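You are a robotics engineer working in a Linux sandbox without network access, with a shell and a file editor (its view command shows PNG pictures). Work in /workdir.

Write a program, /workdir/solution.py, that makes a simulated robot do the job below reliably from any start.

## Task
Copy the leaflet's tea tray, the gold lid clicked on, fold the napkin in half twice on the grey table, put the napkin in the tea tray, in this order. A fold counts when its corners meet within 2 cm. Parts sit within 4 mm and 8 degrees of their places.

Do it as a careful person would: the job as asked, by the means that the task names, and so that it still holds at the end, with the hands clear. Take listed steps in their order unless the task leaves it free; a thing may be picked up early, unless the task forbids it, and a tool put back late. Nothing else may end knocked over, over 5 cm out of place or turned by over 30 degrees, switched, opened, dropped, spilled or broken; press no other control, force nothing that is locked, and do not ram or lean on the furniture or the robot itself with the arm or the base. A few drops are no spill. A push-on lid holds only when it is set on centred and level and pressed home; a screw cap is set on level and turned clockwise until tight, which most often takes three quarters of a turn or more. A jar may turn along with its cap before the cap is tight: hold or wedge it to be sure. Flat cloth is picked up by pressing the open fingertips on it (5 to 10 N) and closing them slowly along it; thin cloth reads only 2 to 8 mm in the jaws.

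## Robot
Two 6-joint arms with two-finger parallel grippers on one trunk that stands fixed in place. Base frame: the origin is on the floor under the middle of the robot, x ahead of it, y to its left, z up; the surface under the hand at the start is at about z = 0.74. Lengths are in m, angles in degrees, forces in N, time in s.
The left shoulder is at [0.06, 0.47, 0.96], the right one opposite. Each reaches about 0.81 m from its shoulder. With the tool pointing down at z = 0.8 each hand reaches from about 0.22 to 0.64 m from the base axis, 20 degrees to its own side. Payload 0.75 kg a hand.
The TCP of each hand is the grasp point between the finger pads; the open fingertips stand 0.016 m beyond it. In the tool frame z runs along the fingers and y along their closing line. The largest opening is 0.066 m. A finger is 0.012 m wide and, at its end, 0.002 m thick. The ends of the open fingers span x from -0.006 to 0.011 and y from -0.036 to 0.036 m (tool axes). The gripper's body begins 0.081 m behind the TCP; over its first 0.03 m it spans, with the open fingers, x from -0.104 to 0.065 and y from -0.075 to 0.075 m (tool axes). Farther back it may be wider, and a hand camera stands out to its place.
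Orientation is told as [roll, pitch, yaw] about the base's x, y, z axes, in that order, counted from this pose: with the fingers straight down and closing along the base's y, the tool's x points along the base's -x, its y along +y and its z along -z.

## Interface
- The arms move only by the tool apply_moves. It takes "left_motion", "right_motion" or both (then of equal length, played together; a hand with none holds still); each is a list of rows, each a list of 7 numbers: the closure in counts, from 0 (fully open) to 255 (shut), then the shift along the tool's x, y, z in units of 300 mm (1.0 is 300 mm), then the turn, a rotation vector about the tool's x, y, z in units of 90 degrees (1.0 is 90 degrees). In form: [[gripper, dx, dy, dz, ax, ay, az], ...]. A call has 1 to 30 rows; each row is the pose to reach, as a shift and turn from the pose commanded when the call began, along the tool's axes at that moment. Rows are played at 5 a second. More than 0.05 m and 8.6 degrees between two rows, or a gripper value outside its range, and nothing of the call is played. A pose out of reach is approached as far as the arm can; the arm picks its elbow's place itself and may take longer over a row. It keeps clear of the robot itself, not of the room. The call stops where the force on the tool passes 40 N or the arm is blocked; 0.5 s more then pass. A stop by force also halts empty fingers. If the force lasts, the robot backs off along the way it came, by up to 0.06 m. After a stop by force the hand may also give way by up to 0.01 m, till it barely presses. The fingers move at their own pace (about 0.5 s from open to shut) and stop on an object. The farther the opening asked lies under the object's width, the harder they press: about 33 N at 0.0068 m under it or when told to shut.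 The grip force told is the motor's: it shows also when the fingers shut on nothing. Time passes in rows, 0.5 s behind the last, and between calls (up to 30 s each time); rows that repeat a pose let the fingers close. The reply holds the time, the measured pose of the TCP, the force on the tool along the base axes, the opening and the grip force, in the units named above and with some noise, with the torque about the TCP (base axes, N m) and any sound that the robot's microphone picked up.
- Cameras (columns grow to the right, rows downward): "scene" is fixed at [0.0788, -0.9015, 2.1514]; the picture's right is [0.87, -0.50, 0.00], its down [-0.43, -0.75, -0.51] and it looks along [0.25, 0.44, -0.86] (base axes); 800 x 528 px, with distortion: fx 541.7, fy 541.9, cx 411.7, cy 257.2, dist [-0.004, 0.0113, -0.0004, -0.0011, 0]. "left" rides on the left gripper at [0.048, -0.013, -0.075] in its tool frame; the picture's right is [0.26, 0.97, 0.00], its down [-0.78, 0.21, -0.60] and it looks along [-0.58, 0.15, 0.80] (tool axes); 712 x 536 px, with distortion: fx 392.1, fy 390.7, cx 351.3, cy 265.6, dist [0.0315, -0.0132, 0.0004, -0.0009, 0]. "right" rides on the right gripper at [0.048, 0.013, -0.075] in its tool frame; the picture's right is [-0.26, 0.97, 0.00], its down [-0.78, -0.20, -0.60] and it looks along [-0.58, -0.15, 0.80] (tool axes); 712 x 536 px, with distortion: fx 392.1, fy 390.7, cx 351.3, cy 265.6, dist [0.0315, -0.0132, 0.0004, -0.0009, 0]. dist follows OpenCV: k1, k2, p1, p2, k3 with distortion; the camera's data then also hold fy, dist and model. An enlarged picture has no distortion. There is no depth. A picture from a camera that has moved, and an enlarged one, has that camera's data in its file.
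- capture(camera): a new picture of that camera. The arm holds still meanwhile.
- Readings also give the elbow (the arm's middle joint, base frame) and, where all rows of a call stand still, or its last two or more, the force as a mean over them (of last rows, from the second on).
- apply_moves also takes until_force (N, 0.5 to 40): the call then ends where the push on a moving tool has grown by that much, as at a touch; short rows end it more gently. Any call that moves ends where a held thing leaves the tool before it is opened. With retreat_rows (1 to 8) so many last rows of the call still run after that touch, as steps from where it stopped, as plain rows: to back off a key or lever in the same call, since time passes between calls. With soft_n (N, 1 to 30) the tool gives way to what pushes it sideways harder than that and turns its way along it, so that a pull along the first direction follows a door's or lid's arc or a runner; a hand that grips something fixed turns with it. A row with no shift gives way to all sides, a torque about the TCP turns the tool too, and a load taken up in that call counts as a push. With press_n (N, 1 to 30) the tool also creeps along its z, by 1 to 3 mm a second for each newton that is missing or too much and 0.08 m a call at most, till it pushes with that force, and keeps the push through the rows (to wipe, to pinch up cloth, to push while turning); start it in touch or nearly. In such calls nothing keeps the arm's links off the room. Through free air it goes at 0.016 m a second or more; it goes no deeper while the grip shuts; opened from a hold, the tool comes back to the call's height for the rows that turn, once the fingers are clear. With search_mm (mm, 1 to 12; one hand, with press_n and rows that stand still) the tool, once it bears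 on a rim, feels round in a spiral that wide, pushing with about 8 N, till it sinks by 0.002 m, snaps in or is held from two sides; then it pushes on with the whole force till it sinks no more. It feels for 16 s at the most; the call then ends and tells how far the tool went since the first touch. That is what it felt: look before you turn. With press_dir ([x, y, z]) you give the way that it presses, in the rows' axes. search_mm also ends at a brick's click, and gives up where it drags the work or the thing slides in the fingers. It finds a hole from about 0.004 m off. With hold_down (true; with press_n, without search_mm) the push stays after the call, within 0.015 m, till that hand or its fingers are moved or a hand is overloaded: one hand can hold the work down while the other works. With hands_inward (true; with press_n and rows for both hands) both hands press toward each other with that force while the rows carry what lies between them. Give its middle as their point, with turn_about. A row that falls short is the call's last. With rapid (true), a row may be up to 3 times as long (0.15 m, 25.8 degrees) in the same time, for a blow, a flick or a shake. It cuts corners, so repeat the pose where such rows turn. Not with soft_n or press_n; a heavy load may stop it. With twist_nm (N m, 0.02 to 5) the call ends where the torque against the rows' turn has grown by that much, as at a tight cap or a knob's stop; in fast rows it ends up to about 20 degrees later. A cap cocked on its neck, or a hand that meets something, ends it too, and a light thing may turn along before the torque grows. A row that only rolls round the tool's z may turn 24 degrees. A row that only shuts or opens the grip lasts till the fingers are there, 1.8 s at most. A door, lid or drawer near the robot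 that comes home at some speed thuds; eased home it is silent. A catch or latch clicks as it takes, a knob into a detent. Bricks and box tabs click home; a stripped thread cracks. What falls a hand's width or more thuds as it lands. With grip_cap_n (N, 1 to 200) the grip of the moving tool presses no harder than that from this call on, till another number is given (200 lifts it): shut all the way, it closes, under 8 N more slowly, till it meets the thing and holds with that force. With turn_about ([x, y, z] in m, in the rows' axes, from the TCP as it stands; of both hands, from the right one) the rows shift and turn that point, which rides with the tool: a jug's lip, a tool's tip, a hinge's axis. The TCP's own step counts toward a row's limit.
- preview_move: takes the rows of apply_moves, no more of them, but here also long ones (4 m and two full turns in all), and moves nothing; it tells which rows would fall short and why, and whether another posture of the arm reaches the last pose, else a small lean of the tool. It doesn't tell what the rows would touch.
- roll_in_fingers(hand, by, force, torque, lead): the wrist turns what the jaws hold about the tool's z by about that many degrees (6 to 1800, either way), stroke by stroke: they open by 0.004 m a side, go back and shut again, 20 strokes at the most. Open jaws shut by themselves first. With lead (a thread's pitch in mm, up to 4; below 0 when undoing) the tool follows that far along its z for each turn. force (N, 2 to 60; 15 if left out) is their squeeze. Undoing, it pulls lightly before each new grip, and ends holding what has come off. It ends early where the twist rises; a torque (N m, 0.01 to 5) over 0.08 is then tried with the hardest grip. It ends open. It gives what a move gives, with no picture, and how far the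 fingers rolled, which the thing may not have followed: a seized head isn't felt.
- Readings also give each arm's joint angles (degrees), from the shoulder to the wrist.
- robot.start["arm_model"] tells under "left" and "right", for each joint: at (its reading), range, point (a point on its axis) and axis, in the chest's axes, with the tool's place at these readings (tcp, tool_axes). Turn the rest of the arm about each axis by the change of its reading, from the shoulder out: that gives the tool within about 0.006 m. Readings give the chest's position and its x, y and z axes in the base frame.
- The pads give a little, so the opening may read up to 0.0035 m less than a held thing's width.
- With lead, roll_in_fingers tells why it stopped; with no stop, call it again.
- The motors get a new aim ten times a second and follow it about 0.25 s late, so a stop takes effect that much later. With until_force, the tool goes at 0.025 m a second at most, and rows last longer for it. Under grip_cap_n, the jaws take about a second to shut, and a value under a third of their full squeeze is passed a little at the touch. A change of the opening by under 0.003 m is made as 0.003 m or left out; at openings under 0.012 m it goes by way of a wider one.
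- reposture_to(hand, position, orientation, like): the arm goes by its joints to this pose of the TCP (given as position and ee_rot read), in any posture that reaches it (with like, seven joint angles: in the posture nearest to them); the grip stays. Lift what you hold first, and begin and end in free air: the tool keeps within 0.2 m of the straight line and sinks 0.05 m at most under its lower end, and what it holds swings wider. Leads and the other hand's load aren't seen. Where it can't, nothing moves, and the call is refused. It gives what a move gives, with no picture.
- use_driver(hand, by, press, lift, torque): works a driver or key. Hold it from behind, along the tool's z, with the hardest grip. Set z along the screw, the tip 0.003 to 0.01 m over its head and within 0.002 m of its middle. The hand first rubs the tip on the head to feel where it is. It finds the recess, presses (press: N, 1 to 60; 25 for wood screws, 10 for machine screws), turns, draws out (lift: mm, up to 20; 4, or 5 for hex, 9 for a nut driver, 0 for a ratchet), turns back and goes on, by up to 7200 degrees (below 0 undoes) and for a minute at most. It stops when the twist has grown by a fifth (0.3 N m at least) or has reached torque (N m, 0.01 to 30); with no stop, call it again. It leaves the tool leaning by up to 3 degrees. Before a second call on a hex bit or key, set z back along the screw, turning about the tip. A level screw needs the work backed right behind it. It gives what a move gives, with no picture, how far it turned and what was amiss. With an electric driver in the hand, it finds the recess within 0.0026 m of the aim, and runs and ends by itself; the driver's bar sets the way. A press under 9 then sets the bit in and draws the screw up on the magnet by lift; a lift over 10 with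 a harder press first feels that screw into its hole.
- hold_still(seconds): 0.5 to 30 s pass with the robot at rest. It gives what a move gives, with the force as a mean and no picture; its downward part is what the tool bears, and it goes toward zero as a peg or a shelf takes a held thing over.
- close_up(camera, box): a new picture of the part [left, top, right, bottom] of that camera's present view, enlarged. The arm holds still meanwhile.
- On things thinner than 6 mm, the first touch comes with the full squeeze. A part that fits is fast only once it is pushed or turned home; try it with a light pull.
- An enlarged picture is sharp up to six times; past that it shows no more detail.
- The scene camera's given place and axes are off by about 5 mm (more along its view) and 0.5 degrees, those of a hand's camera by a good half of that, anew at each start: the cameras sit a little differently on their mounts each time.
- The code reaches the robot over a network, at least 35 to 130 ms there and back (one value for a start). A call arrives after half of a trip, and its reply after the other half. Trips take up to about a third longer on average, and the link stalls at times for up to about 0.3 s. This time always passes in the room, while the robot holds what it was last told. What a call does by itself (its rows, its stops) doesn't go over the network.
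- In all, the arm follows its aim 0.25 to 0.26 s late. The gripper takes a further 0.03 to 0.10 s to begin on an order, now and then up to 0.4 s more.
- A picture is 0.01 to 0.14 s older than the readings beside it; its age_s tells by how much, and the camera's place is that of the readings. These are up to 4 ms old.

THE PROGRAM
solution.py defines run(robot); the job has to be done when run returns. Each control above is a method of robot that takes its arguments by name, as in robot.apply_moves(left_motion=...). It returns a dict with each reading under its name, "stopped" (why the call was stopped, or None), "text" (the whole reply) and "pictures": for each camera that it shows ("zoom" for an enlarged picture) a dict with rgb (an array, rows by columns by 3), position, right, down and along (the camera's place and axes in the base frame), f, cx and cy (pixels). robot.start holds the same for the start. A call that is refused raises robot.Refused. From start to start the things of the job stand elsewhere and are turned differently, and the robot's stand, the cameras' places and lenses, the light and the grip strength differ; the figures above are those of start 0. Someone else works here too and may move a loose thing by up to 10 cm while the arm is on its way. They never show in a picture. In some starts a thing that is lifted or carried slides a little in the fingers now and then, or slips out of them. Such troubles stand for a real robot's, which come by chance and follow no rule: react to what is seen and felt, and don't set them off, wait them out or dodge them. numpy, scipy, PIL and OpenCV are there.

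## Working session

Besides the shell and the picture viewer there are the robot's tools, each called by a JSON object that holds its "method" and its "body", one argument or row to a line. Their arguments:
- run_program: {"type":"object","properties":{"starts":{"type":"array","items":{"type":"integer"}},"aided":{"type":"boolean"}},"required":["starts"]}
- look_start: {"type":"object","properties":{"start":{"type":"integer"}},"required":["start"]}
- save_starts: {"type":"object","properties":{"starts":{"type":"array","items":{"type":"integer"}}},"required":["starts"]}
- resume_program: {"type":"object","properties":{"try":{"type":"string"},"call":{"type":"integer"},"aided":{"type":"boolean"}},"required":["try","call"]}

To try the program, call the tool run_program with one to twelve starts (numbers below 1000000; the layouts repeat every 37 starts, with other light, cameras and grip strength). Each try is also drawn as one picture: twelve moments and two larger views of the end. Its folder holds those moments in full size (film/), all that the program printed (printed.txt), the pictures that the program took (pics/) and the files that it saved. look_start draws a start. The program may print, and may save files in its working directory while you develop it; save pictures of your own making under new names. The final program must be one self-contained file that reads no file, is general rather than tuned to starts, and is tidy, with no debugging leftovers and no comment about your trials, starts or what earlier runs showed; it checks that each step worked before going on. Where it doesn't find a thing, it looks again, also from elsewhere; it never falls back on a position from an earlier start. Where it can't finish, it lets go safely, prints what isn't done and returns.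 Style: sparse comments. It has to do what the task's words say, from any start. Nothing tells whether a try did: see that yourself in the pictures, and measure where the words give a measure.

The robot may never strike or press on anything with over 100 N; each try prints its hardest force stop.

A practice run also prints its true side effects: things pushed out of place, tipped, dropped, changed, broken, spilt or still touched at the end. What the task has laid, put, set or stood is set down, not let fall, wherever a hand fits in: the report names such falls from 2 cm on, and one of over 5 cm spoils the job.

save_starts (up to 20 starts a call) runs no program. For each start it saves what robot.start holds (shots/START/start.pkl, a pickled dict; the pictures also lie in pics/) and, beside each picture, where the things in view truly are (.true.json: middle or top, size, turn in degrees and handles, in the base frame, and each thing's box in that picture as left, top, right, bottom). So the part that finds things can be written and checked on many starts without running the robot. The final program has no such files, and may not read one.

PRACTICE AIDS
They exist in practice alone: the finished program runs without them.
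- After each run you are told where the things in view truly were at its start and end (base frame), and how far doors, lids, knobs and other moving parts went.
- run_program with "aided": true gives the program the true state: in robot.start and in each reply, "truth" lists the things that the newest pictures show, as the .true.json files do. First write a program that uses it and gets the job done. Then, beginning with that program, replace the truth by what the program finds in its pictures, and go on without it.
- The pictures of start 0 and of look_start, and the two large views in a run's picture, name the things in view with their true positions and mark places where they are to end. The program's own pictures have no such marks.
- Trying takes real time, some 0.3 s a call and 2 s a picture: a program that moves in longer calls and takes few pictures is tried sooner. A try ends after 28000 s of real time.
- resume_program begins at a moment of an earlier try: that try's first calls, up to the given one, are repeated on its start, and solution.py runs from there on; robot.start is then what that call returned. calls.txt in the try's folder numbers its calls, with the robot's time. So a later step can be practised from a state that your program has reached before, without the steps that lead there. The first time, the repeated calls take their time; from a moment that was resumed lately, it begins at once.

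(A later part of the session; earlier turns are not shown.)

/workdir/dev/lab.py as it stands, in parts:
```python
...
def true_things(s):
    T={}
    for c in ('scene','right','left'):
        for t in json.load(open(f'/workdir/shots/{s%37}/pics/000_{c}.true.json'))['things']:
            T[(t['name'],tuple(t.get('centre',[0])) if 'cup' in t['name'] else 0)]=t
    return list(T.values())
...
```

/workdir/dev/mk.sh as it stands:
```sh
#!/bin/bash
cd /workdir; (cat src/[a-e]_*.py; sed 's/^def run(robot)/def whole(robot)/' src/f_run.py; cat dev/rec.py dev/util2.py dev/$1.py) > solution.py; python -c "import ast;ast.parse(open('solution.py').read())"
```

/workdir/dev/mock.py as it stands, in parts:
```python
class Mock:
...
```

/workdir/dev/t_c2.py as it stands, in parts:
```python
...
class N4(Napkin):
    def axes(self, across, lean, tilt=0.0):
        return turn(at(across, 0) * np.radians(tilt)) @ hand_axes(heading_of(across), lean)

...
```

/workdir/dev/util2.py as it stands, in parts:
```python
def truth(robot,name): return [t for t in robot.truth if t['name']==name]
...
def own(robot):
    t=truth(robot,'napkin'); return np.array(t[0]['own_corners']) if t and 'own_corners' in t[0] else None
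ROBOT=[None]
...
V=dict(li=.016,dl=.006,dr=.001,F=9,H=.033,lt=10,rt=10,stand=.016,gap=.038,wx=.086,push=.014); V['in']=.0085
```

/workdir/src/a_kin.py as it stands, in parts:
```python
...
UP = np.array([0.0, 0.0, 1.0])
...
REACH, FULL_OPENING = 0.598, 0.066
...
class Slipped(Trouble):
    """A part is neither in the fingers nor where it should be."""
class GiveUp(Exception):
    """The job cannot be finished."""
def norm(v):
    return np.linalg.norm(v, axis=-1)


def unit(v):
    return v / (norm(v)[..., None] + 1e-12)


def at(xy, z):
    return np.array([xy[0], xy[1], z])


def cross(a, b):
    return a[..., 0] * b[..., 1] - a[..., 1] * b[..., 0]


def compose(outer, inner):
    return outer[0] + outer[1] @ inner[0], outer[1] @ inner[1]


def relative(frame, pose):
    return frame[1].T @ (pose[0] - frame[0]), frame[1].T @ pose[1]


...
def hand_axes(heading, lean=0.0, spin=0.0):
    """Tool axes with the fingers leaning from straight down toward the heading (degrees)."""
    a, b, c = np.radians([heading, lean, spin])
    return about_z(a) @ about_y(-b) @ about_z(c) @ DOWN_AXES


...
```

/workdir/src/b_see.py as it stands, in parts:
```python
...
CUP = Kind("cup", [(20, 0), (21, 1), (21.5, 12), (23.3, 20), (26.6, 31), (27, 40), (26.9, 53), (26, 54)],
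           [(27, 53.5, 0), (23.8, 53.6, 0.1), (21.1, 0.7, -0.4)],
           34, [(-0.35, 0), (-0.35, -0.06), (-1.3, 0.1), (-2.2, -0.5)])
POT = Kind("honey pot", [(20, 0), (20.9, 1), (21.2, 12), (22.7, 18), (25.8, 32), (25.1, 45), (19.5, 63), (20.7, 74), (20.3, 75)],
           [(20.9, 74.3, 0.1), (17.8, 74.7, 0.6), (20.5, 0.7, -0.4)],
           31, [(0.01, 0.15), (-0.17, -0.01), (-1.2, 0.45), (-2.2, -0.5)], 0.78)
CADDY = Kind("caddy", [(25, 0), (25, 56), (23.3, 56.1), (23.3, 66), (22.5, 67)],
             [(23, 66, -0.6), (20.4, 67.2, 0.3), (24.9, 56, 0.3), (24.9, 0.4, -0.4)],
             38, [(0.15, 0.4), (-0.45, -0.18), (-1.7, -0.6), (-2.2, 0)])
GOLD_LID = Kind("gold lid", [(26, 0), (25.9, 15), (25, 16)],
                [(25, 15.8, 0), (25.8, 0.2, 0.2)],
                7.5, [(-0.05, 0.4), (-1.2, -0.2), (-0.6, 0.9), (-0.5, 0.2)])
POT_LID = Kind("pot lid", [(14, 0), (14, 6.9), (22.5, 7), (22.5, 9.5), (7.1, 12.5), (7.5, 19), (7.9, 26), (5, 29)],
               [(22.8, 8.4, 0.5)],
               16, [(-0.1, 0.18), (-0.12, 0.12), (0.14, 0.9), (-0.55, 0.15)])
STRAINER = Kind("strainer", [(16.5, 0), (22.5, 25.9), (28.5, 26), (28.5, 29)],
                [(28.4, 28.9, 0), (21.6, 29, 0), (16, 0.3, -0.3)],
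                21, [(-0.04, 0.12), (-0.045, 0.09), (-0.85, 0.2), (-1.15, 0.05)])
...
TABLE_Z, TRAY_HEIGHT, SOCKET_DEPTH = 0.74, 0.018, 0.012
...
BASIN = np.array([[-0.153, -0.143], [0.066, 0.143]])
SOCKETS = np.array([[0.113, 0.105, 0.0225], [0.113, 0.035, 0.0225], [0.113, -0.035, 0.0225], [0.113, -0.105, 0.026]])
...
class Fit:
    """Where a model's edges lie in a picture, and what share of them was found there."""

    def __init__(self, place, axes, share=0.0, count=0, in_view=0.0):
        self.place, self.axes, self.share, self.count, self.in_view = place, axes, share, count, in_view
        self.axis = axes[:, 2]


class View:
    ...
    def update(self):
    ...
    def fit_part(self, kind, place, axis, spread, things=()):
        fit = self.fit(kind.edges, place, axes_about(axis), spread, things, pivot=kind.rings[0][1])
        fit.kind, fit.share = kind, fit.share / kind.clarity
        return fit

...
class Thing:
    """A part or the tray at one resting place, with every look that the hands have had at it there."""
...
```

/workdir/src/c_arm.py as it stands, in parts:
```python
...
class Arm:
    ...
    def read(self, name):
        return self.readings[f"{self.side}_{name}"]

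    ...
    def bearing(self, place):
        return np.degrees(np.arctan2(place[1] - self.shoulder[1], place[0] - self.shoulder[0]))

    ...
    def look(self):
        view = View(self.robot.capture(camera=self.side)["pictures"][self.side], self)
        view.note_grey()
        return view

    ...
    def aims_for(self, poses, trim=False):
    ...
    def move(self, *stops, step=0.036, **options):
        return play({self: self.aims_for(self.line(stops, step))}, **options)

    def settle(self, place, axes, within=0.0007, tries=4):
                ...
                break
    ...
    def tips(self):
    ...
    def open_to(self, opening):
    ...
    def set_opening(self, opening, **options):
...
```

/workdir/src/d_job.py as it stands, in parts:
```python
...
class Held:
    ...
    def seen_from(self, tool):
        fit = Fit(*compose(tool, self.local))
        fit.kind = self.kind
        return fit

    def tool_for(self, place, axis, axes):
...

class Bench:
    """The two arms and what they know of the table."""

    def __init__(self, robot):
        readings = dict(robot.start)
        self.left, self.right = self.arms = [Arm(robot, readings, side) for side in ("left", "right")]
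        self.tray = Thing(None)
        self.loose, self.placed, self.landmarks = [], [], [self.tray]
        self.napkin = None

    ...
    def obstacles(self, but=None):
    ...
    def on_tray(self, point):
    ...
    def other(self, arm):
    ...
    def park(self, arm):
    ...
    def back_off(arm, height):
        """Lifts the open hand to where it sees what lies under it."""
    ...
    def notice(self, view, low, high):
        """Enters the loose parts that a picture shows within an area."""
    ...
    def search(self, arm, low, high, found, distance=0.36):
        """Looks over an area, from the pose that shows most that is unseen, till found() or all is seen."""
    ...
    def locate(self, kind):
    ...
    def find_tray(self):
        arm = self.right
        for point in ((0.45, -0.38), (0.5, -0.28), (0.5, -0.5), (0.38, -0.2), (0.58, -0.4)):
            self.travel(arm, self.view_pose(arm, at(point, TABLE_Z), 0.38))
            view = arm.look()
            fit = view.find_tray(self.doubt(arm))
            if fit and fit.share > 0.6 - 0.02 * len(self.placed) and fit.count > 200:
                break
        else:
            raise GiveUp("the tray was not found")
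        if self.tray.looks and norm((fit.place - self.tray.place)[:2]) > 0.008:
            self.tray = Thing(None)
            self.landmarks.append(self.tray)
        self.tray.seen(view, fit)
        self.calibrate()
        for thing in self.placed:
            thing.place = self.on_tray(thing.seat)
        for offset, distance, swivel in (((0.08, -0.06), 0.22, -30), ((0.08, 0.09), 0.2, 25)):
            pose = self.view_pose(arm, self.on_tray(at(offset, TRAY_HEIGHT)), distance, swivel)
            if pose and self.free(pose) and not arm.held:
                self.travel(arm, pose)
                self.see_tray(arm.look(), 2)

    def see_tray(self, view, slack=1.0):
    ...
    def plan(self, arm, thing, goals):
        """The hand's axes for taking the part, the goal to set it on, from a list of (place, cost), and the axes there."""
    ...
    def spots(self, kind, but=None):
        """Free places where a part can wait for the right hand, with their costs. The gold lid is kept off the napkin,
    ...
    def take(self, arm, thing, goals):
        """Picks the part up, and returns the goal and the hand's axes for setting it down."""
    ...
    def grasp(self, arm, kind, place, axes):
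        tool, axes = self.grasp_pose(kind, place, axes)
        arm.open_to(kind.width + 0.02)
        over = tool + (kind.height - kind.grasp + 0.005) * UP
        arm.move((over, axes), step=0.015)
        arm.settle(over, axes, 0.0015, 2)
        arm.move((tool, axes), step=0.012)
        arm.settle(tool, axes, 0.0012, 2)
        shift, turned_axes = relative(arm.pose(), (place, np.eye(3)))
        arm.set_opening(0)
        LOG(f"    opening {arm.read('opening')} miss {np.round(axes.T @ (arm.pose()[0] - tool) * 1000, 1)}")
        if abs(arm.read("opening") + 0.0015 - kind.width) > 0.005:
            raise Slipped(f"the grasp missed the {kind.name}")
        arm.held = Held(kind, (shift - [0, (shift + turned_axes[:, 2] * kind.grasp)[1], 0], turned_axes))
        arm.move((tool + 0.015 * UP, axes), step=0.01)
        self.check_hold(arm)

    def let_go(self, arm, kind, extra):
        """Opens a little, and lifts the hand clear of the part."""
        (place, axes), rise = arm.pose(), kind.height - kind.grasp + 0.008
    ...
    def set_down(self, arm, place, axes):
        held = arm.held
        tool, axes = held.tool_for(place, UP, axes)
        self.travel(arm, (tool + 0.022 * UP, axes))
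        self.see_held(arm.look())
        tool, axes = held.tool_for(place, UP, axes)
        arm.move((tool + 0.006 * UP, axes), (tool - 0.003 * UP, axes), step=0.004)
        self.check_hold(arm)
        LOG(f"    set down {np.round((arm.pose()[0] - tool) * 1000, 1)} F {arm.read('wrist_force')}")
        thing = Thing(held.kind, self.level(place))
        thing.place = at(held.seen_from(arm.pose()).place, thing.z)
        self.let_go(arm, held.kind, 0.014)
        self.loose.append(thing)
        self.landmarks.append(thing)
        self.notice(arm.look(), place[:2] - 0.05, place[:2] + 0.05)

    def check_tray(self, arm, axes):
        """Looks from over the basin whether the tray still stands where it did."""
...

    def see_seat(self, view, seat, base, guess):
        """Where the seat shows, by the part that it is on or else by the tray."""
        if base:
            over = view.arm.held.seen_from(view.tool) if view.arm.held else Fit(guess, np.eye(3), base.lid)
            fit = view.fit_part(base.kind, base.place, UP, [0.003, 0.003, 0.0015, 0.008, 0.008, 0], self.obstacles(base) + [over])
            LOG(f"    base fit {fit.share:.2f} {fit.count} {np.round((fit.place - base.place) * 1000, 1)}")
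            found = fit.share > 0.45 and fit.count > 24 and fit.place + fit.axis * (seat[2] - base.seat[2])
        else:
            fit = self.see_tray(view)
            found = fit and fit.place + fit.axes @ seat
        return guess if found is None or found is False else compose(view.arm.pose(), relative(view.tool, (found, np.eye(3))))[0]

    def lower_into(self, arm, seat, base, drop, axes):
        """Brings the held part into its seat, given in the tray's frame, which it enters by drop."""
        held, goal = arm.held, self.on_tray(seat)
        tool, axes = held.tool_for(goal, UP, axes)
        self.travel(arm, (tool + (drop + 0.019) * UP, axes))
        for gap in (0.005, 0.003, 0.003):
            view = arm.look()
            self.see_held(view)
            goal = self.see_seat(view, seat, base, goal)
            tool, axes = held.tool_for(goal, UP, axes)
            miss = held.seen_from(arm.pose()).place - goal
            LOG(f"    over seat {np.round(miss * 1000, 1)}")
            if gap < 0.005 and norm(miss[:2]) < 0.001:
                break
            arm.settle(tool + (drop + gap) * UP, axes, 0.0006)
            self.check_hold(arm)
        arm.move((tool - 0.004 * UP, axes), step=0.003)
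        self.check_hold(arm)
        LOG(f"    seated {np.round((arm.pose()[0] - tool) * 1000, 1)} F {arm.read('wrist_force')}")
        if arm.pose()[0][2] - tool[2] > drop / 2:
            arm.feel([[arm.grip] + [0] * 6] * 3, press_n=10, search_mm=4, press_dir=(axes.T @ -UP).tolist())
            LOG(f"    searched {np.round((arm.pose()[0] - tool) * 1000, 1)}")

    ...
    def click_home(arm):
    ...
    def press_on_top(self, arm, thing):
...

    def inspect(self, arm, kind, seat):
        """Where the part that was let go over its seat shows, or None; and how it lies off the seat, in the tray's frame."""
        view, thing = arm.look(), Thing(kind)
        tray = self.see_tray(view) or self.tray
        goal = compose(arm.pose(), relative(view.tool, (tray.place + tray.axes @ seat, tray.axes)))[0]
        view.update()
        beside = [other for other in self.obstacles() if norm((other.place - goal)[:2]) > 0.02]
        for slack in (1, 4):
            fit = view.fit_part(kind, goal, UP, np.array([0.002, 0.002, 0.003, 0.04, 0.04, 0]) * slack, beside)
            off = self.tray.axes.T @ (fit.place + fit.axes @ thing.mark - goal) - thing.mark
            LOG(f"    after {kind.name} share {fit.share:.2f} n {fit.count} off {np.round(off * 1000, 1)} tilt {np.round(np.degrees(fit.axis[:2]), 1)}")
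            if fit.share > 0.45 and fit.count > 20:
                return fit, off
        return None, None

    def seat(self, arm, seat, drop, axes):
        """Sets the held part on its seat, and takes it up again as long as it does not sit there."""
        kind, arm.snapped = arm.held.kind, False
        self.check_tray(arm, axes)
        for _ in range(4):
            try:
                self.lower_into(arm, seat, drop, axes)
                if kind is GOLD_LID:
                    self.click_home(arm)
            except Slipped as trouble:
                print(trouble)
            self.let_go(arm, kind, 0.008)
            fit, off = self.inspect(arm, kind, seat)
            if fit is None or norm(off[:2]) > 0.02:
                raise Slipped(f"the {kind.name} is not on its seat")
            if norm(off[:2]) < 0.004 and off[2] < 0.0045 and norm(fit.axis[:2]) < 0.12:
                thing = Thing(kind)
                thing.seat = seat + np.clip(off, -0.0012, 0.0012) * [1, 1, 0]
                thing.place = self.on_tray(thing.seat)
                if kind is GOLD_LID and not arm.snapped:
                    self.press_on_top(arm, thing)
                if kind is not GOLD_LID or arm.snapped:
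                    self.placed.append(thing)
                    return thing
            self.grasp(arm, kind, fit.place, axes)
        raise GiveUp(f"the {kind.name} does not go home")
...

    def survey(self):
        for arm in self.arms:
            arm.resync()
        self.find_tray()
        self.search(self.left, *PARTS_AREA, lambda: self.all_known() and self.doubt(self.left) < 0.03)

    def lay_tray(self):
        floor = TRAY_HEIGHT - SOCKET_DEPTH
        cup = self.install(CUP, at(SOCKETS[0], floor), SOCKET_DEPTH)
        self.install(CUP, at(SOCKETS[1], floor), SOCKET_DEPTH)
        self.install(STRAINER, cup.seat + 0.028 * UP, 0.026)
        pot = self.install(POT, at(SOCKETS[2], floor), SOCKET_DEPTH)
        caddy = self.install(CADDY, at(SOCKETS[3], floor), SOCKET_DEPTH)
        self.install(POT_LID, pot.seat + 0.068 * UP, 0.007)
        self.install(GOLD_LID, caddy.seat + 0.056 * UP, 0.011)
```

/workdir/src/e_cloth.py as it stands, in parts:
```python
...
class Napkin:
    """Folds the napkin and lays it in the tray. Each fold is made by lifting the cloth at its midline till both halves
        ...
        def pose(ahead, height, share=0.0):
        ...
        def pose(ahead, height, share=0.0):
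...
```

```bash
cd /workdir; python - <<'E'
def rep(a,b):
    global s
    assert s.count(a)>=1,a
    s=s.replace(a,b)
s=open('src/b_see.py').read()
rep('''    def __init__(self, place, axes, share=0.0, count=0, in_view=0.0):
        self.place, self.axes, self.share, self.count, self.in_view = place, axes, share, count, in_view
        self.axis = axes[:, 2]''','''    def __init__(self, place, axes, kind=None):
        self.place, self.axes, self.axis, self.kind = place, axes, axes[:, 2], kind
        self.share = self.count = self.in_view = self.score = 0''')
open('src/b_see.py','w').write(s)
s=open('src/d_job.py').read()
rep('''        fit = Fit(*compose(tool, self.local))
        fit.kind = self.kind
        return fit
''','''        return Fit(*compose(tool, self.local), self.kind)
''')
a=s.index("    def see_seat("); b=s.index("    def lower_into(")
s=s[:a]+'''    def see_seat(self, view, seat, part, guess):
        """Where the seat shows past the part that is over it: by the part that it is on, or else by the tray."""
        if seat.base:
            fit = view.fit_part(seat.base.kind, seat.base.place, UP, [0.003, 0.003, 0.0015, 0.008, 0.008, 0], self.obstacles(seat.base) + [part])
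            LOG(f"    base fit {fit.share:.2f} {fit.count} {np.round((fit.place - seat.base.place) * 1000, 1)}")
            return fit.place + fit.axis * (seat.spot - seat.base.spot)[2] if fit.share > 0.45 and fit.count > 24 else guess
        fit = self.see_tray(view)
        return compose(view.arm.pose(), relative(view.tool, (fit.place + fit.axes @ seat.spot, fit.axes)))[0] if fit else guess

'''+s[b:]
rep('''    def lower_into(self, arm, seat, base, drop, axes):
        """Brings the held part into its seat, given in the tray's frame, which it enters by drop."""
        held, goal = arm.held, self.on_tray(seat)''','''    def lower_into(self, arm, seat, axes):
        held, goal, drop = arm.held, self.on_tray(seat.spot), seat.drop''')
rep("goal = self.see_seat(view, seat, base, goal)","goal = self.see_seat(view, seat, held.seen_from(view.tool), goal)")
rep('''class Bench:
''','''class Seat:
    """A part's place in the tray's frame, how deep the part enters it, and the part that a lid is to sit on."""

    def __init__(self, spot, drop, base=None):
        self.spot, self.drop, self.base = spot, drop, base


class Bench:
''')
rep("thing.place = self.on_tray(thing.seat)","thing.place = self.on_tray(thing.spot)")
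a=s.index("    def inspect("); b=s.index("    def survey(")
s=s[:a]+'''    def inspect(self, arm, kind, seat):
        """Where the part that was let go over its seat shows, or None; and how it lies off the seat, in the tray's frame."""
        view, mark, goal = arm.look(), Thing(kind).mark, self.on_tray(seat.spot)
        goal = self.see_seat(view, seat, Fit(goal, np.eye(3), kind), goal)
        view.update()
        beside = [other for other in self.obstacles() if norm((other.place - goal)[:2]) > 0.02]
        for slack in (1, 4):
            fit = view.fit_part(kind, goal, UP, np.array([0.002, 0.002, 0.003, 0.04, 0.04, 0]) * slack, beside)
            off = self.tray.axes.T @ (fit.place + fit.axes @ mark - goal) - mark
            LOG(f"    after {kind.name} share {fit.share:.2f} n {fit.count} off {np.round(off * 1000, 1)} tilt {np.round(np.degrees(fit.axis[:2]), 1)}")
            if fit.share > 0.45 and fit.count > 20:
                return fit, off
        return None, None

    def seat(self, arm, seat, axes):
        """Sets the held part on its seat, and takes it up again as long as it does not sit there."""
        kind, arm.snapped = arm.held.kind, False
        self.check_tray(arm, axes)
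        for again in range(4):
            try:
                self.lower_into(arm, seat, axes)
                if kind is GOLD_LID and arm.synced:
                    self.click_home(arm)
            except Slipped as trouble:
                print(trouble)
            self.let_go(arm, kind, 0.008)
            fit, off = self.inspect(arm, kind, seat)
            if fit is None or norm(off[:2]) > 0.02:
                raise Slipped(f"the {kind.name} is not on its seat")
            play = 0.003 + 0.001 * again if kind is POT_LID else 0.008
            if norm(off[:2]) < play and off[2] < 0.0045 and norm(fit.axis[:2]) < 0.12 or arm.snapped:
                thing = Thing(kind)
                thing.spot = seat.spot + np.clip(off, -0.001, 0.001) * [1, 1, 0]
                thing.place = self.on_tray(thing.spot)
                if kind is GOLD_LID and not arm.snapped:
                    self.press_on_top(arm, fit)
                if kind is not GOLD_LID or arm.snapped:
                    self.placed.append(thing)
                    return thing
            if again < 3:
                self.grasp(arm, kind, fit.place, axes)
        raise GiveUp(f"the {kind.name} does not go home")

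    def install(self, kind, seat):
        """Brings a part to its seat. If it is not within the right hand's easy reach, it is first set down there."""
        for _ in range(10):
            thing, arm = self.locate(kind), self.right
            distance, where = norm((thing.place - arm.shoulder)[:2]), thing.place[:2]
            goals, basin = [(self.on_tray(seat.spot), 0)], [(self.basin_middle(), 0)]
            try:
                if distance < (0.61 if kind is GOLD_LID else 0.64) and self.plan(arm, thing, goals):
                    self.park(self.left)
                    return self.seat(arm, seat, self.take(arm, thing, goals)[1])
                if not (kind is GOLD_LID and distance < 0.745 and self.plan(arm, thing, basin)):
                    arm = self.left
                self.park(self.other(arm))
                self.set_down(arm, *self.take(arm, thing, basin if arm is self.right else self.spots(kind, thing)))
            except Trouble as trouble:
                print(trouble)
                if arm.held:
                    self.put_aside(arm)
                if isinstance(trouble, Slipped):
                    where = arm.tips()[:2]
                    arm.set_opening(FULL_OPENING)
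                    arm.move((arm.pose()[0] + 0.03 * UP, arm.pose()[1]))
                    self.back_off(arm, 0.04)
                    self.notice(arm.look(), where - 0.13, where + 0.13)
                self.search(arm, where - 0.16, where + 0.16, self.all_known, 0.25)
        raise GiveUp(f"the {kind.name} is not in its place")

    def basin_middle(self):
        return self.on_tray(at(BASIN.mean(0), TRAY_HEIGHT - SOCKET_DEPTH))

    def put_aside(self, arm):
        places = [self.basin_middle()] if arm is self.right else [place for place, _ in self.spots(arm.held.kind)]
        lean = np.degrees(np.arccos(-arm.pose()[1][2, 2]))
        self.set_down(arm, places[0], hand_axes(arm.bearing(places[0]), lean))

'''+s[b:]
a=s.index("    def lay_tray(")
s=s[:a]+'''    def lay_tray(self):
        sockets = [Seat(at(socket, TRAY_HEIGHT - SOCKET_DEPTH), SOCKET_DEPTH) for socket in SOCKETS]
        cup = self.install(CUP, sockets[0])
        self.install(CUP, sockets[1])
        self.install(STRAINER, Seat(cup.spot + 0.028 * UP, 0.026))
        pot = self.install(POT, sockets[2])
        caddy = self.install(CADDY, sockets[3])
        self.install(POT_LID, Seat(pot.spot + 0.068 * UP, 0.007, pot))
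        self.install(GOLD_LID, Seat(caddy.spot + 0.056 * UP, 0.011, caddy))
'''
rep("play = 0.003 + 0.001 * again if kind is POT_LID else 0.008\n            if norm(off[:2]) < play and","within = 0.003 + 0.001 * again if kind is POT_LID else 0.008\n            if norm(off[:2]) < within and")
open('src/d_job.py','w').write(s)
E
cat > dev/e37.py <<'E'
exec(open('/workdir/dev/lab.py').read()); exec(open('/workdir/dev/mock.py').read())
def LOG(*a): pass
m=Mock(0); b=Bench(m)
for n in range(37):
    T=true_things(n); tab=[t for t in T if t['name']=='grey table'][0]['top']; b.tray.place=at(np.array(tab[:2])+[-.145,-.345],.74)
    k=np.array([t for t in T if t['name']=='napkin'][0]['own_corners'])[:,:2]; b.napkin=k[[1,2,3,0]]
    g=Thing(GOLD_LID); g.place=at([t for t in T if t['name']=='caddy lid'][0]['centre'],.74); b.loose=[g]
    t0=time.time(); sp=b.spots(GOLD_LID,g); p=b.plan(b.left,g,sp); t1=time.time()-t0
    lean=lambda ax:round(np.degrees(np.arccos(-ax[2,2])))
    d0=norm((g.place-b.right.shoulder)[:2]); direct=d0<.745 and b.plan(b.right,g,[(b.basin_middle(),0)])
    sides=unit(np.roll(b.napkin,-1,0)-b.napkin); on=cross(sides,p[1][:2]-b.napkin).min()
    g.place=p[1]; d=norm((g.place-b.right.shoulder)[:2]); r=b.plan(b.right,g,[(b.basin_middle(),0)])
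    c=b.spots(CUP,g)
    print(n,'direct',direct and lean(direct[0]),'spot',(p[1]*1000).round(),'L lean',lean(p[0]),'on',round(on*1000),'R',round(d*1000),r and lean(r[0]),round(t1,1),'| cup',(c[0][0]*1000).round(),round(cross(sides,c[0][0][:2]-b.napkin).min()*1000))
E
python dev/e37.py
```

```text
0 direct False spot [332.  75. 740.] L lean 0 on -42 R 609 10 0.8 | cup [352. -15. 741.] 50
1 direct False spot [242. 240. 740.] L lean 0 on -42 R 733 None 1.8 | cup [362.   0. 741.] 96
2 direct False spot [362.   0. 741.] L lean 0 on 5 R 559 0 1.7 | cup [402. -30. 741.] 45
3 direct False spot [292. 165. 740.] L lean 0 on -40 R 676 30 1.7 | cup [352.   0. 741.] 65
4 direct False spot [ 292. -120.  740.] L lean 15 on -41 R 420 0 0.9 | cup [372. -15. 741.] 52
5 direct False spot [292. 210. 740.] L lean 0 on -45 R 718 45 1.6 | cup [352.   0. 741.] 49
6 direct False spot [292. 180. 740.] L lean 0 on -48 R 690 35 1.3 | cup [352.   0. 741.] 89
7 direct False spot [292. 210. 740.] L lean 0 on -42 R 718 45 1.5 | cup [352.   0. 741.] 85
8 direct False spot [292. 180. 740.] L lean 0 on -43 R 690 35 1.4 | cup [352.   0. 741.] 90
9 direct False spot [ 332. -195.  746.] L lean 50 on -88 R 387 0 1.4 | cup [352.   0. 741.] 71
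10 direct False spot [292. 195. 740.] L lean 0 on -47 R 704 40 1.6 | cup [352.   0. 741.] 55
11 direct False spot [302. 135. 740.] L lean 0 on -46 R 652 20 1.1 | cup [362.   0. 741.] 89
12 direct False spot [ 332. -195.  746.] L lean 50 on -117 R 387 0 1.3 | cup [352.   0. 741.] 69
13 direct False spot [292. 210. 740.] L lean 0 on -42 R 718 45 1.5 | cup [352.   0. 741.] 58
14 direct False spot [312.  90. 740.] L lean 5 on -41 R 614 10 0.9 | cup [352.   0. 741.] 53
15 direct False spot [332. 105. 740.] L lean 0 on -53 R 636 15 1.0 | cup [352.   0. 741.] 52
16 direct 25 spot [292.   0. 740.] L lean 0 on -41 R 524 0 0.7 | cup [372. -15. 741.] 40
17 direct False spot [292. 120. 740.] L lean 0 on -44 R 634 15 1.0 | cup [352.   0. 741.] 84
18 direct False spot [ 292. -180.  740.] L lean 35 on -44 R 371 0 1.4 | cup [352.   0. 741.] 59
19 direct False spot [292. -45. 740.] L lean 0 on -40 R 484 0 0.4 | cup [372. -15. 741.] 44
20 direct False spot [ 332. -195.  746.] L lean 50 on -108 R 387 0 1.2 | cup [352.   0. 741.] 86
21 direct False spot [352. -30. 741.] L lean 15 on 66 R 528 0 1.1 | cup [352.   0. 741.] 71
22 direct False spot [292. 195. 740.] L lean 0 on -46 R 704 40 1.4 | cup [352.   0. 741.] 62
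23 direct False spot [292. 195. 740.] L lean 0 on -41 R 704 40 1.4 | cup [352.   0. 741.] 70
24 direct False spot [ 332. -195.  746.] L lean 50 on -112 R 387 0 1.1 | cup [352.   0. 741.] 65
25 direct False spot [352.   0. 741.] L lean 0 on 44 R 553 0 1.3 | cup [352.   0. 741.] 44
26 direct False spot [312.  75. 740.] L lean 0 on -40 R 600 10 0.9 | cup [352.   0. 741.] 39
27 direct 45 spot [292. 180. 740.] L lean 0 on -45 R 690 35 1.6 | cup [352.   0. 741.] 47
28 direct False spot [242. -45. 740.] L lean 0 on -48 R 462 0 0.9 | cup [362.   0. 741.] 77
29 direct False spot [352.   0. 741.] L lean 0 on 46 R 553 0 1.6 | cup [352.   0. 741.] 46
30 direct False spot [292. 210. 740.] L lean 0 on -52 R 718 45 1.7 | cup [352.   0. 741.] 72
31 direct False spot [292. 165. 740.] L lean 0 on -45 R 676 30 1.1 | cup [352.   0. 741.] 66
32 direct False spot [242. 225. 740.] L lean 0 on -45 R 718 45 1.7 | cup [362.   0. 741.] 125
33 direct 25 spot [292. 135. 740.] L lean 0 on -54 R 648 20 1.1 | cup [352.   0. 741.] 46
34 direct False spot [382. -30. 741.] L lean 35 on 92 R 545 0 0.5 | cup [362.   0. 741.] 123
35 direct False spot [292. 180. 740.] L lean 25 on -47 R 690 35 0.8 | cup [352.   0. 741.] 49
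36 direct False spot [262. 165. 740.] L lean 0 on -45 R 666 25 1.3 | cup [362.   0. 741.] 115
```

```bash
cd /workdir; python - <<'E'
def rep(a,b):
    global s
    assert s.count(a)>=1,a
    s=s.replace(a,b)
s=open('src/d_job.py').read()
rep('''        arm.move((tool, axes), step=0.012)
        arm.settle(tool, axes, 0.0012, 2)
        shift, turned_axes = relative(arm.pose(), (place, np.eye(3)))
        arm.set_opening(0)
''','''        arm.move((tool, axes), step=0.012)
        arm.settle(tool, axes, 0.0012, 2)
        if kind is GOLD_LID and V['rise']:
            place_now = arm.pose()[0]
            play({arm: arm.aims_for([(place_now + V['rise'] * share * UP, axes) for share in (0.5, 1)])})
        shift, turned_axes = relative(arm.pose(), (place, np.eye(3)))
        LOG(f"    before closing {np.round((arm.pose()[0] - tool) * 1000, 1)}")
        if kind is GOLD_LID and V['rise']:
            arm.open_to(0)
            play({arm: arm.aims_for([(arm.pose()[0] + 0.001 * step * UP, axes) for step in (1, 2, 3, 4)])})
        else:
            arm.set_opening(0)
''')
rep('''        arm.move((tool + 0.006 * UP, axes), (tool - 0.003 * UP, axes), step=0.004)
''','''        arm.move((tool + 0.006 * UP, axes), (tool + (V['gapz'] if held.kind is GOLD_LID else -0.003) * UP, axes), step=0.004)
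''')
open('src/d_job.py','w').write(s)
E
echo "V.update(rise=.002,gapz=.003)" >> dev/util2.py
cat > dev/t_g.py <<'E'
def main(robot):
    ROBOT[0]=robot; b=Bench(robot); robot.bench=b; N=Napkin(b); b.survey()
    k0=own(robot); last=[k0]
    def moved(tag):
        k=own(robot); t=truth(robot,'caddy lid'); d=int(1000*norm(k-last[0]).max()); last[0]=k
        LOG('MOVED',tag,d,t and (np.array(t[0]['centre'])*1000).round(1).tolist(),t and t[0].get('tilt')); return d
    mid=k0.mean(0); spot=np.array([.36,np.clip(mid[1],-.03,0),.7415])
    b.park(b.right); arm=b.left
    b.set_down(arm,*b.take(arm,b.locate(GOLD_LID),[(spot,0)])); moved('L down'); b.park(arm); arm=b.right
    for i,(g,rise,gap) in enumerate([(7.5,2,3),(7.5,2,3),(6,2,2),(7.5,2,2),(9.5,0,3),(7.5,0,3)]):
        GOLD_LID.grasp=g/1000; V.update(rise=rise/1000,gapz=gap/1000)
        goal=spot+[.02*((i+1)%3),-.015*((i+1)%2)-.01,0]
        plan=b.take(arm,b.locate(GOLD_LID),[(goal,0)])
        p,ax=arm.pose(); arm.move((p+.02*UP,ax)); 
        if moved('R take %s'%((g,rise),))>12: arm.look(); break
        b.set_down(arm,*plan); moved('R down %s'%gap)
E
dev/mk.sh t_g
```

```text
(no output)
```

{"method": "run_program", "body": {
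  "starts": [20,28,21,34],
  "aided": true
}}

```text
start 20: the program ran to its end; ended at 173 s after 124 calls; force stops 0; side effects: tea caddy lid is still touched; picture: runs/049_start20/film.png
truly, at the start (base frame, m): small tea cup middle [0.363, 0.496, 0.767], turned 83.0 degrees; small tea cup middle [0.508, 0.364, 0.767], turned -149.0 degrees; honey pot middle [0.676, 0.314, 0.777], turned -12.0 degrees; honey pot lid middle [0.293, 0.519, 0.754], turned -96.0 degrees; tea caddy middle [0.55, 0.453, 0.773], turned 70.0 degrees; tea strainer middle [0.485, 0.541, 0.754], turned -114.0 degrees; caddy lid middle [0.399, 0.377, 0.748], turned 161.0 degrees; napkin middle [0.43, 0.085, 0.74], its own corners [[0.246, 0.254, 0.741], [0.264, -0.089, 0.741], [0.605, -0.077, 0.741], [0.587, 0.266, 0.741]], 100% lying open; grey table top [0.585, 0.06, 0.74], turned -90.0 degrees; tea tray top [0.396, -0.285, 0.746], turned -90.0 degrees; tea tray middle [0.44, -0.285, 0.749], turned -90.0 degrees
truly, at the end (base frame, m): small tea cup middle [0.363, 0.496, 0.767], turned 83.0 degrees; small tea cup middle [0.508, 0.364, 0.767], turned -149.0 degrees; honey pot middle [0.676, 0.314, 0.777], turned -12.0 degrees; honey pot lid middle [0.293, 0.519, 0.754], turned -96.0 degrees; tea caddy middle [0.55, 0.453, 0.773], turned 70.0 degrees; tea strainer middle [0.485, 0.541, 0.754], turned -114.0 degrees; caddy lid middle [0.397, -0.028, 0.785], turned 113.0 degrees; napkin middle [0.453, 0.054, 0.741], its own corners [[0.236, 0.167, 0.741], [0.334, -0.135, 0.741], [0.647, -0.072, 0.741], [0.565, 0.262, 0.741]], 97% lying open; grey table top [0.585, 0.06, 0.74], turned -90.0 degrees; tea tray top [0.396, -0.285, 0.746], turned -90.0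 degrees; tea tray middle [0.44, -0.285, 0.749], turned -90.0 degrees; tea tray leaflet middle [0.771, -0.172, 0.873], turned -94.0 degrees

start 28: the program ran to its end; ended at 143 s after 106 calls; force stops 0; side effects: tea caddy lid is still touched; picture: runs/049_start28/film.png
truly, at the start (base frame, m): small tea cup middle [0.276, 0.352, 0.767], turned -34.0 degrees; small tea cup middle [0.289, 0.218, 0.767], turned -69.0 degrees; honey pot middle [0.367, 0.358, 0.777], turned -78.0 degrees; honey pot lid middle [0.416, 0.446, 0.754], turned 25.0 degrees; tea caddy middle [0.39, 0.23, 0.773], turned 37.0 degrees; tea strainer middle [0.504, 0.346, 0.754], turned 68.0 degrees; caddy lid middle [0.49, 0.196, 0.748], turned 21.0 degrees; napkin middle [0.47, -0.064, 0.74], its own corners [[0.272, 0.089, 0.741], [0.32, -0.251, 0.741], [0.658, -0.211, 0.741], [0.611, 0.129, 0.741]], 100% lying open; grey table top [0.535, -0.09, 0.74], turned -90.0 degrees; tea tray top [0.346, -0.435, 0.746], turned -90.0 degrees
truly, at the end (base frame, m): small tea cup middle [0.276, 0.352, 0.767], turned -34.0 degrees; small tea cup middle [0.289, 0.218, 0.767], turned -69.0 degrees; honey pot middle [0.367, 0.358, 0.777], turned -78.0 degrees; tea caddy middle [0.39, 0.23, 0.773], turned 37.0 degrees; tea strainer middle [0.504, 0.346, 0.754], turned 68.0 degrees; caddy lid middle [0.375, -0.041, 0.785], turned -8.0 degrees; napkin middle [0.479, -0.07, 0.741], its own corners [[0.289, 0.067, 0.741], [0.327, -0.25, 0.741], [0.666, -0.212, 0.741], [0.606, 0.126, 0.741]], 99% lying open; grey table top [0.535, -0.09, 0.74], turned -90.0 degrees; tea tray top [0.346, -0.435, 0.746], turned -90.0 degrees; tea tray middle [0.39, -0.435, 0.749],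 turned -90.0 degrees

start 21: the program ran to its end; ended at 45 s after 25 calls; force stops 0; side effects: none; picture: runs/049_start21/film.png
truly, at the start (base frame, m): small tea cup middle [0.456, 0.303, 0.767], turned 140.0 degrees; small tea cup middle [0.318, 0.347, 0.767], turned 5.0 degrees; honey pot middle [0.626, 0.461, 0.777], turned 121.0 degrees; honey pot lid middle [0.342, 0.442, 0.754], turned 165.0 degrees; tea caddy middle [0.462, 0.515, 0.773], turned 19.0 degrees; tea strainer middle [0.366, 0.537, 0.754], turned -70.0 degrees; caddy lid middle [0.665, 0.337, 0.748], turned 90.0 degrees; napkin middle [0.451, 0.035, 0.74], its own corners [[0.249, 0.182, 0.741], [0.306, -0.157, 0.741], [0.644, -0.107, 0.741], [0.587, 0.232, 0.741]], 100% lying open; grey table top [0.585, 0.01, 0.74], turned -90.0 degrees; tea tray top [0.396, -0.335, 0.746], turned -90.0 degrees; tea tray middle [0.44, -0.335, 0.749], turned -90.0 degrees
truly, at the end (base frame, m): small tea cup middle [0.456, 0.303, 0.767], turned 140.0 degrees; small tea cup middle [0.318, 0.347, 0.767], turned 5.0 degrees; honey pot middle [0.626, 0.461, 0.777], turned 121.0 degrees; honey pot lid middle [0.342, 0.442, 0.754], turned 165.0 degrees; tea caddy middle [0.462, 0.515, 0.773], turned 19.0 degrees; tea strainer middle [0.366, 0.537, 0.754], turned -70.0 degrees; caddy lid middle [0.665, 0.337, 0.748], turned 90.0 degrees; napkin middle [0.451, 0.035, 0.74], its own corners [[0.249, 0.182, 0.741], [0.306, -0.157, 0.741], [0.644, -0.107, 0.741], [0.587, 0.232, 0.741]], 100% lying open; grey table top [0.585, 0.01, 0.74], turned -90.0 degrees; tea tray top [0.396, -0.335, 0.746], turned -90.0 degrees; tea tray middle [0.44, -0.335, 0.749], turned -90.0 degrees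; tea tray leaflet middle [0.774, -0.259, 0.873], turned -84.0 degrees
cent call last):
  File "solution.py", line 1779, in run
    try: main(rec)
         ~~~~^^^^^
  File "solution.py", line 1824, in main
    b.set_down(arm,*b.take(arm,b.locate(GOLD_LID),[(spot,0)])); moved('L down'); b.park(arm); arm=b.right
                    ~~~~~~^^^^^^^^^^^^^^^^^^^^^^^^^^^^^^^^^^^
  File "solution.py", line 1084, in take
    self.grasp(arm, kind, thing.last_seen()[0], axes)
    ~~~~~~~~~~^^^^^^^^^^^^^^^^^^^^^^^^^^^^^^^^^^^^^^^
  File "solution.py", line 1108, in grasp
    raise Slipped(f"the grasp missed the {kind.name}")
<run_path>.Slipped: the grasp missed the gold lid

start 34: the program ran to its end; ended at 146 s after 106 calls; force stops 0; side effects: none; picture: runs/049_start34/film.png
truly, at the start (base frame, m): small tea cup middle [0.252, 0.395, 0.767], turned -23.0 degrees; small tea cup middle [0.355, 0.279, 0.767], turned -6.0 degrees; honey pot middle [0.458, 0.451, 0.777], turned 97.0 degrees; honey pot lid middle [0.512, 0.311, 0.754], turned 79.0 degrees; tea caddy middle [0.541, 0.471, 0.773], turned 105.0 degrees; tea strainer middle [0.369, 0.483, 0.754], turned 145.0 degrees; caddy lid middle [0.696, 0.196, 0.748], turned 107.0 degrees; napkin middle [0.387, 0.046, 0.74], its own corners [[0.203, 0.215, 0.741], [0.221, -0.128, 0.741], [0.562, -0.116, 0.741], [0.544, 0.227, 0.741]], 100% lying open; grey table top [0.535, 0.01, 0.74], turned -90.0 degrees; tea tray top [0.346, -0.335, 0.746], turned -90.0 degrees
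truly, at the end (base frame, m): small tea cup middle [0.252, 0.395, 0.767], turned -23.0 degrees; small tea cup middle [0.355, 0.279, 0.767], turned -6.0 degrees; honey pot middle [0.458, 0.451, 0.777], turned 97.0 degrees; honey pot lid middle [0.512, 0.311, 0.754], turned 79.0 degrees; tea caddy middle [0.541, 0.471, 0.773], turned 105.0 degrees; tea strainer middle [0.369, 0.483, 0.754], turned 145.0 degrees; caddy lid middle [0.376, -0.012, 0.749], turned 48.0 degrees; napkin middle [0.387, 0.046, 0.74], its own corners [[0.203, 0.215, 0.741], [0.221, -0.128, 0.741], [0.562, -0.116, 0.741], [0.544, 0.227, 0.741]], 100% lying open; tea tray top [0.346, -0.335, 0.746], turned -90.0 degrees; tea tray middle [0.39, -0.335, 0.749], turned -90.0 degrees; tea tray leaflet middle [0.748, -0.209, 0.873], turned -93.0 degrees
Traceback (most recent call last):
  File "solution.py", line 1779, in run
    try: main(rec)
         ~~~~^^^^^
  File "solution.py", line 1828, in main
    plan=b.take(arm,b.locate(GOLD_LID),[(goal,0)])
  File "solution.py", line 1078, in take
    raise Trouble(f"the {kind.name} is not where it was")
<run_path>.Trouble: the gold lid is not where it was
```

```bash
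cd /workdir; for f in runs/049_*; do echo $f; grep -v "tray fit\|take gold" $f/log.txt | cut -c1-120; done
```

```text
runs/049_start20
[22 45]     before closing [-1.7 -0.2  2. ]
[23 46]     opening 0.0508 miss [ 3.4 -0.6 -4.4]
[26 52]     held gold lid share 0.87 n 58 moved [ 0.2 -0.5  0.6] tilt [ 1. -1.]
[27 53]     set down [ 0.2 -0.1  2.3] F [1.2, -1.8, 1.2]
[32 58] MOVED L down 0 [355.0, -5.0, 749.0] 0
[38 70]     before closing [ 0.9 -0.   2.2]
[39 72]     opening 0.0511 miss [ 1.1 -0.2 -5. ]
[41 74] MOVED R take (7.5, 2) 0 [355.0, -6.0, 781.0] 0
[43 76]     held gold lid share 0.78 n 60 moved [-0.1 -0.2  0.1] tilt [0.5 0.8]
[44 78]     set down [0.3 0.3 2.7] F [0.7, 0.2, 1.5]
[49 83] MOVED R down 3 0 [380.0, -26.0, 749.0] 0
[54 89]     before closing [1.1 1.5 2.8]
[55 91]     opening 0.0511 miss [-2.6  0.1 -6.9]
[57 93] MOVED R take (7.5, 2) 0 [378.0, -29.0, 779.0] 0
[59 95]     held gold lid share 0.81 n 60 moved [-0.5 -0.7 -0. ] tilt [0.5 1.1]
[60 96]     set down [-0.7  0.   1.8] F [0.3, 2.0, 1.8]
[65 102] MOVED R down 3 0 [399.0, -11.0, 749.0] 0
[70 108]     before closing [ 0.1 -1.   1.2]
[71 110]     opening 0.0511 miss [ 2.  -0.6 -4.4]
[73 113] MOVED R take (6, 2) 0 [400.0, -12.0, 782.0] 0
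[75 115]     held gold lid share 0.79 n 59 moved [-0.6 -0.9 -1.8] tilt [0.1 1.4]
[76 117]     set down [-0.7 -0.6  1.1] F [0.2, 1.3, 1.5]
[81 121] MOVED R down 2 0 [357.0, -28.0, 749.0] 0
[89 131]     before closing [0.4 0.6 2.3]
[90 132]     opening 0.0511 miss [ 0.9  0.1 -5.4]
[92 135] MOVED R take (7.5, 2) 0 [356.0, -30.0, 783.0] 0
[94 136]     held gold lid share 0.77 n 60 moved [-0.3 -0.6  0.1] tilt [0.5 1.4]
[95 138]     set down [-1.5 -2.1 -1. ] F [-2.6, -2.5, 2.1]
[100 143] MOVED R down 2 4 [378.0, -13.0, 749.0] 0
[105 149]     before closing [0.7 0.2 0.4]
[106 151]     opening 0.0511 miss [-1.4 -0.2  0.2]
[108 154] MOVED R take (9.5, 0) 0 [377.0, -14.0, 783.0] 0
[110 155]     held gold lid share 0.78 n 60 moved [-0.3 -0.4  0.8] tilt [0.4 1. ]
[111 157]     set down [-0.9  0.   3.5] F [0.4, 1.5, 1.4]
[116 162] MOVED R down 3 0 [397.0, -27.0, 749.0] 0
[120 168]     before closing [-0.2 -0.3 -0.7]
[121 170]     opening 0.0512 miss [0.4 1.5 1.1]
[123 173] MOVED R take (7.5, 0) 84 [397.0, -28.0, 785.0] 0
runs/049_start21
[24 44]     before closing [ 2.6 -0.8  9.9]
[25 45]     opening 0.0 miss [ -8.4   1.4 -14.2]
[25 45] Traceback (most recent call last):
  File "solution.py", line 1779, in run
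    try: main(rec)
         ~~~~^^^^^
  File "solution.py", line 1824, in main
    b.set_down(arm,*b.take(arm,b.locate(GOLD_LID),[(spot,0)])); moved('L down'); b.park(arm); arm=b.right
                    ~~~~~~^^^^^^^^^^^^^^^^^^^^^^^^^^^^^^^^^^^
  File "solution.py", line 1084, in take
    self.grasp(arm, kind, thing.last_seen()[0], axes)
    ~~~~~~~~~~^^^^^^^^^^^^^^^^^^^^^^^^^^^^^^^^^^^^^^^
  File "solution.py", line 1108, in grasp
    raise Slipped(f"the grasp missed the {kind.name}")
<run_path>.Slipped: the grasp missed the gold lid

runs/049_start28
[19 34]     before closing [1.9 0.2 2.8]
[20 35]     opening 0.0509 miss [ 0.5  0.  -5. ]
[23 40]     held gold lid share 0.77 n 61 moved [-1.2  1.8 -0.7] tilt [ 0.4 -1.6]
[24 42]     set down [-0.5  0.7  0.7] F [0.2, -1.2, 1.2]
[29 46] MOVED L down 0 [352.0, -34.0, 749.0] 0
[35 59]     before closing [-0.6  0.1  1.7]
[36 60]     opening 0.0511 miss [ 1.3  0.6 -5. ]
[38 63] MOVED R take (7.5, 2) 0 [351.0, -34.0, 781.0] 0
[40 65]     held gold lid share 0.82 n 59 moved [-0.3 -0.2  0.1] tilt [0.5 1. ]
[41 66]     set down [-0.8  0.6  2.8] F [0.6, 0.6, 1.8]
[46 71] MOVED R down 3 0 [377.0, -55.0, 749.0] 0
[54 80]     before closing [0.1 0.4 2.8]
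[55 82]     opening 0.0506 miss [ 2.1  0.6 -5.9]
[57 84] MOVED R take (7.5, 2) 9 [375.0, -57.0, 779.0] 1
[59 86]     held gold lid share 0.83 n 60 moved [-1.1 -1.4 -1.6] tilt [1.5 1.2]
[60 88]     set down [-0.1 -0.3  2.7] F [-0.4, 1.2, 1.2]
[65 92] MOVED R down 3 0 [397.0, -41.0, 749.0] 0
[71 100]     before closing [-0.2 -0.5  2.4]
[72 101]     opening 0.0511 miss [ 3.3 -0.1 -4.8]
[74 104] MOVED R take (6, 2) 0 [397.0, -42.0, 780.0] 0
[76 106]     held gold lid share 0.80 n 59 moved [-0.  -0.   0.3] tilt [0.2 0.8]
[77 108]     set down [-1.3  0.6  1.6] F [0.1, 0.8, 0.6]
[82 113] MOVED R down 2 0 [356.0, -57.0, 749.0] 0
[87 120]     before closing [-0.5 -0.8  1.7]
[88 121]     opening 0.0511 miss [ 1.5  0.  -5.5]
[90 124] MOVED R take (7.5, 2) 0 [356.0, -57.0, 782.0] 1
[92 125]     held gold lid share 0.83 n 59 moved [-0.3 -0.2  0.2] tilt [0.9 1.2]
[93 127]     set down [-1.4  0.3  1.8] F [0.3, 0.8, 1.2]
[98 132] MOVED R down 2 0 [376.0, -41.0, 749.0] 0
[102 138]     before closing [ 0.1 -0.2 -0.1]
[103 140]     opening 0.0511 miss [1.1 2.2 1. ]
[105 143] MOVED R take (9.5, 0) 20 [375.0, -41.0, 785.0] 0
runs/049_start34
[20 42]     before closing [-0.7  0.3  1.3]
[21 43]     opening 0.0512 miss [-1.3  0.3 -5. ]
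[24 48]     held gold lid share 0.90 n 61 moved [ 0.1 -0.4  0.3] tilt [-0.1 -0.1]
[25 50]     set down [ 1.8 -0.4  2.7] F [-2.0, 2.5, 2.7]
[30 55] MOVED L down 0 [356.0, 0.0, 749.0] 0
[36 68]     before closing [-1.5 -1.4  1.4]
[37 69]     opening 0.0508 miss [ 3.9  0.1 -4.5]
[39 72] MOVED R take (7.5, 2) 0 [359.0, 5.0, 788.0] 1
[41 74]     held gold lid share 0.85 n 57 moved [-0.3 -0.2  0.4] tilt [0.6 0.7]
[42 76]     set down [-0.2 -0.5  1.8] F [0.0, 0.5, 2.0]
[47 80] MOVED R down 3 0 [375.0, -26.0, 749.0] 0
[56 90]     before closing [-1.3 -2.5  2.7]
[57 92]     opening 0.0507 miss [ 3.7 -0.  -6. ]
[59 94] MOVED R take (7.5, 2) 0 [378.0, -23.0, 781.0] 0
[61 96]     held gold lid share 0.84 n 58 moved [-0.2 -0.2  0.3] tilt [0.4 0.5]
[62 98]     set down [-0.5 -0.6  1.2] F [0.5, -0.1, 1.8]
[67 102] MOVED R down 3 0 [395.0, -11.0, 749.0] 0
[74 110]     before closing [ 0.  -0.1  3.7]
[75 112]     opening 0.0508 miss [-0.7 -0.7 -8.6]
[77 114] MOVED R take (6, 2) 0 [396.0, -11.0, 782.0] 0
[79 116]     held gold lid share 0.82 n 60 moved [-0.   0.   0.4] tilt [0.7 0.5]
[80 118]     set down [ 0.2 -1.1  0.7] F [0.5, 0.0, 1.5]
[85 123] MOVED R down 2 0 [356.0, -28.0, 749.0] 0
[93 132]     before closing [2.2 1.8 6.3]
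[94 133]     opening 0.0503 miss [ -4.   -0.2 -10.5]
[96 136] MOVED R take (7.5, 2) 0 [354.0, -30.0, 779.0] 0
[98 137]     held gold lid share 0.81 n 61 moved [-0.8 -0.9 -0.1] tilt [0.9 0.4]
[99 139]     set down [ 0.4 -1.2  1. ] F [0.5, -0.2, 1.7]
[104 144] MOVED R down 2 0 [376.0, -12.0, 749.0] 0
[106 145] Traceback (most recent call last):
  File "solution.py", line 1779, in run
    try: main(rec)
         ~~~~^^^^^
  File "solution.py", line 1828, in main
    plan=b.take(arm,b.locate(GOLD_LID),[(goal,0)])
  File "solution.py", line 1078, in take
    raise Trouble(f"the {kind.name} is not where it was")
<run_path>.Trouble: the gold lid is not where it was
```

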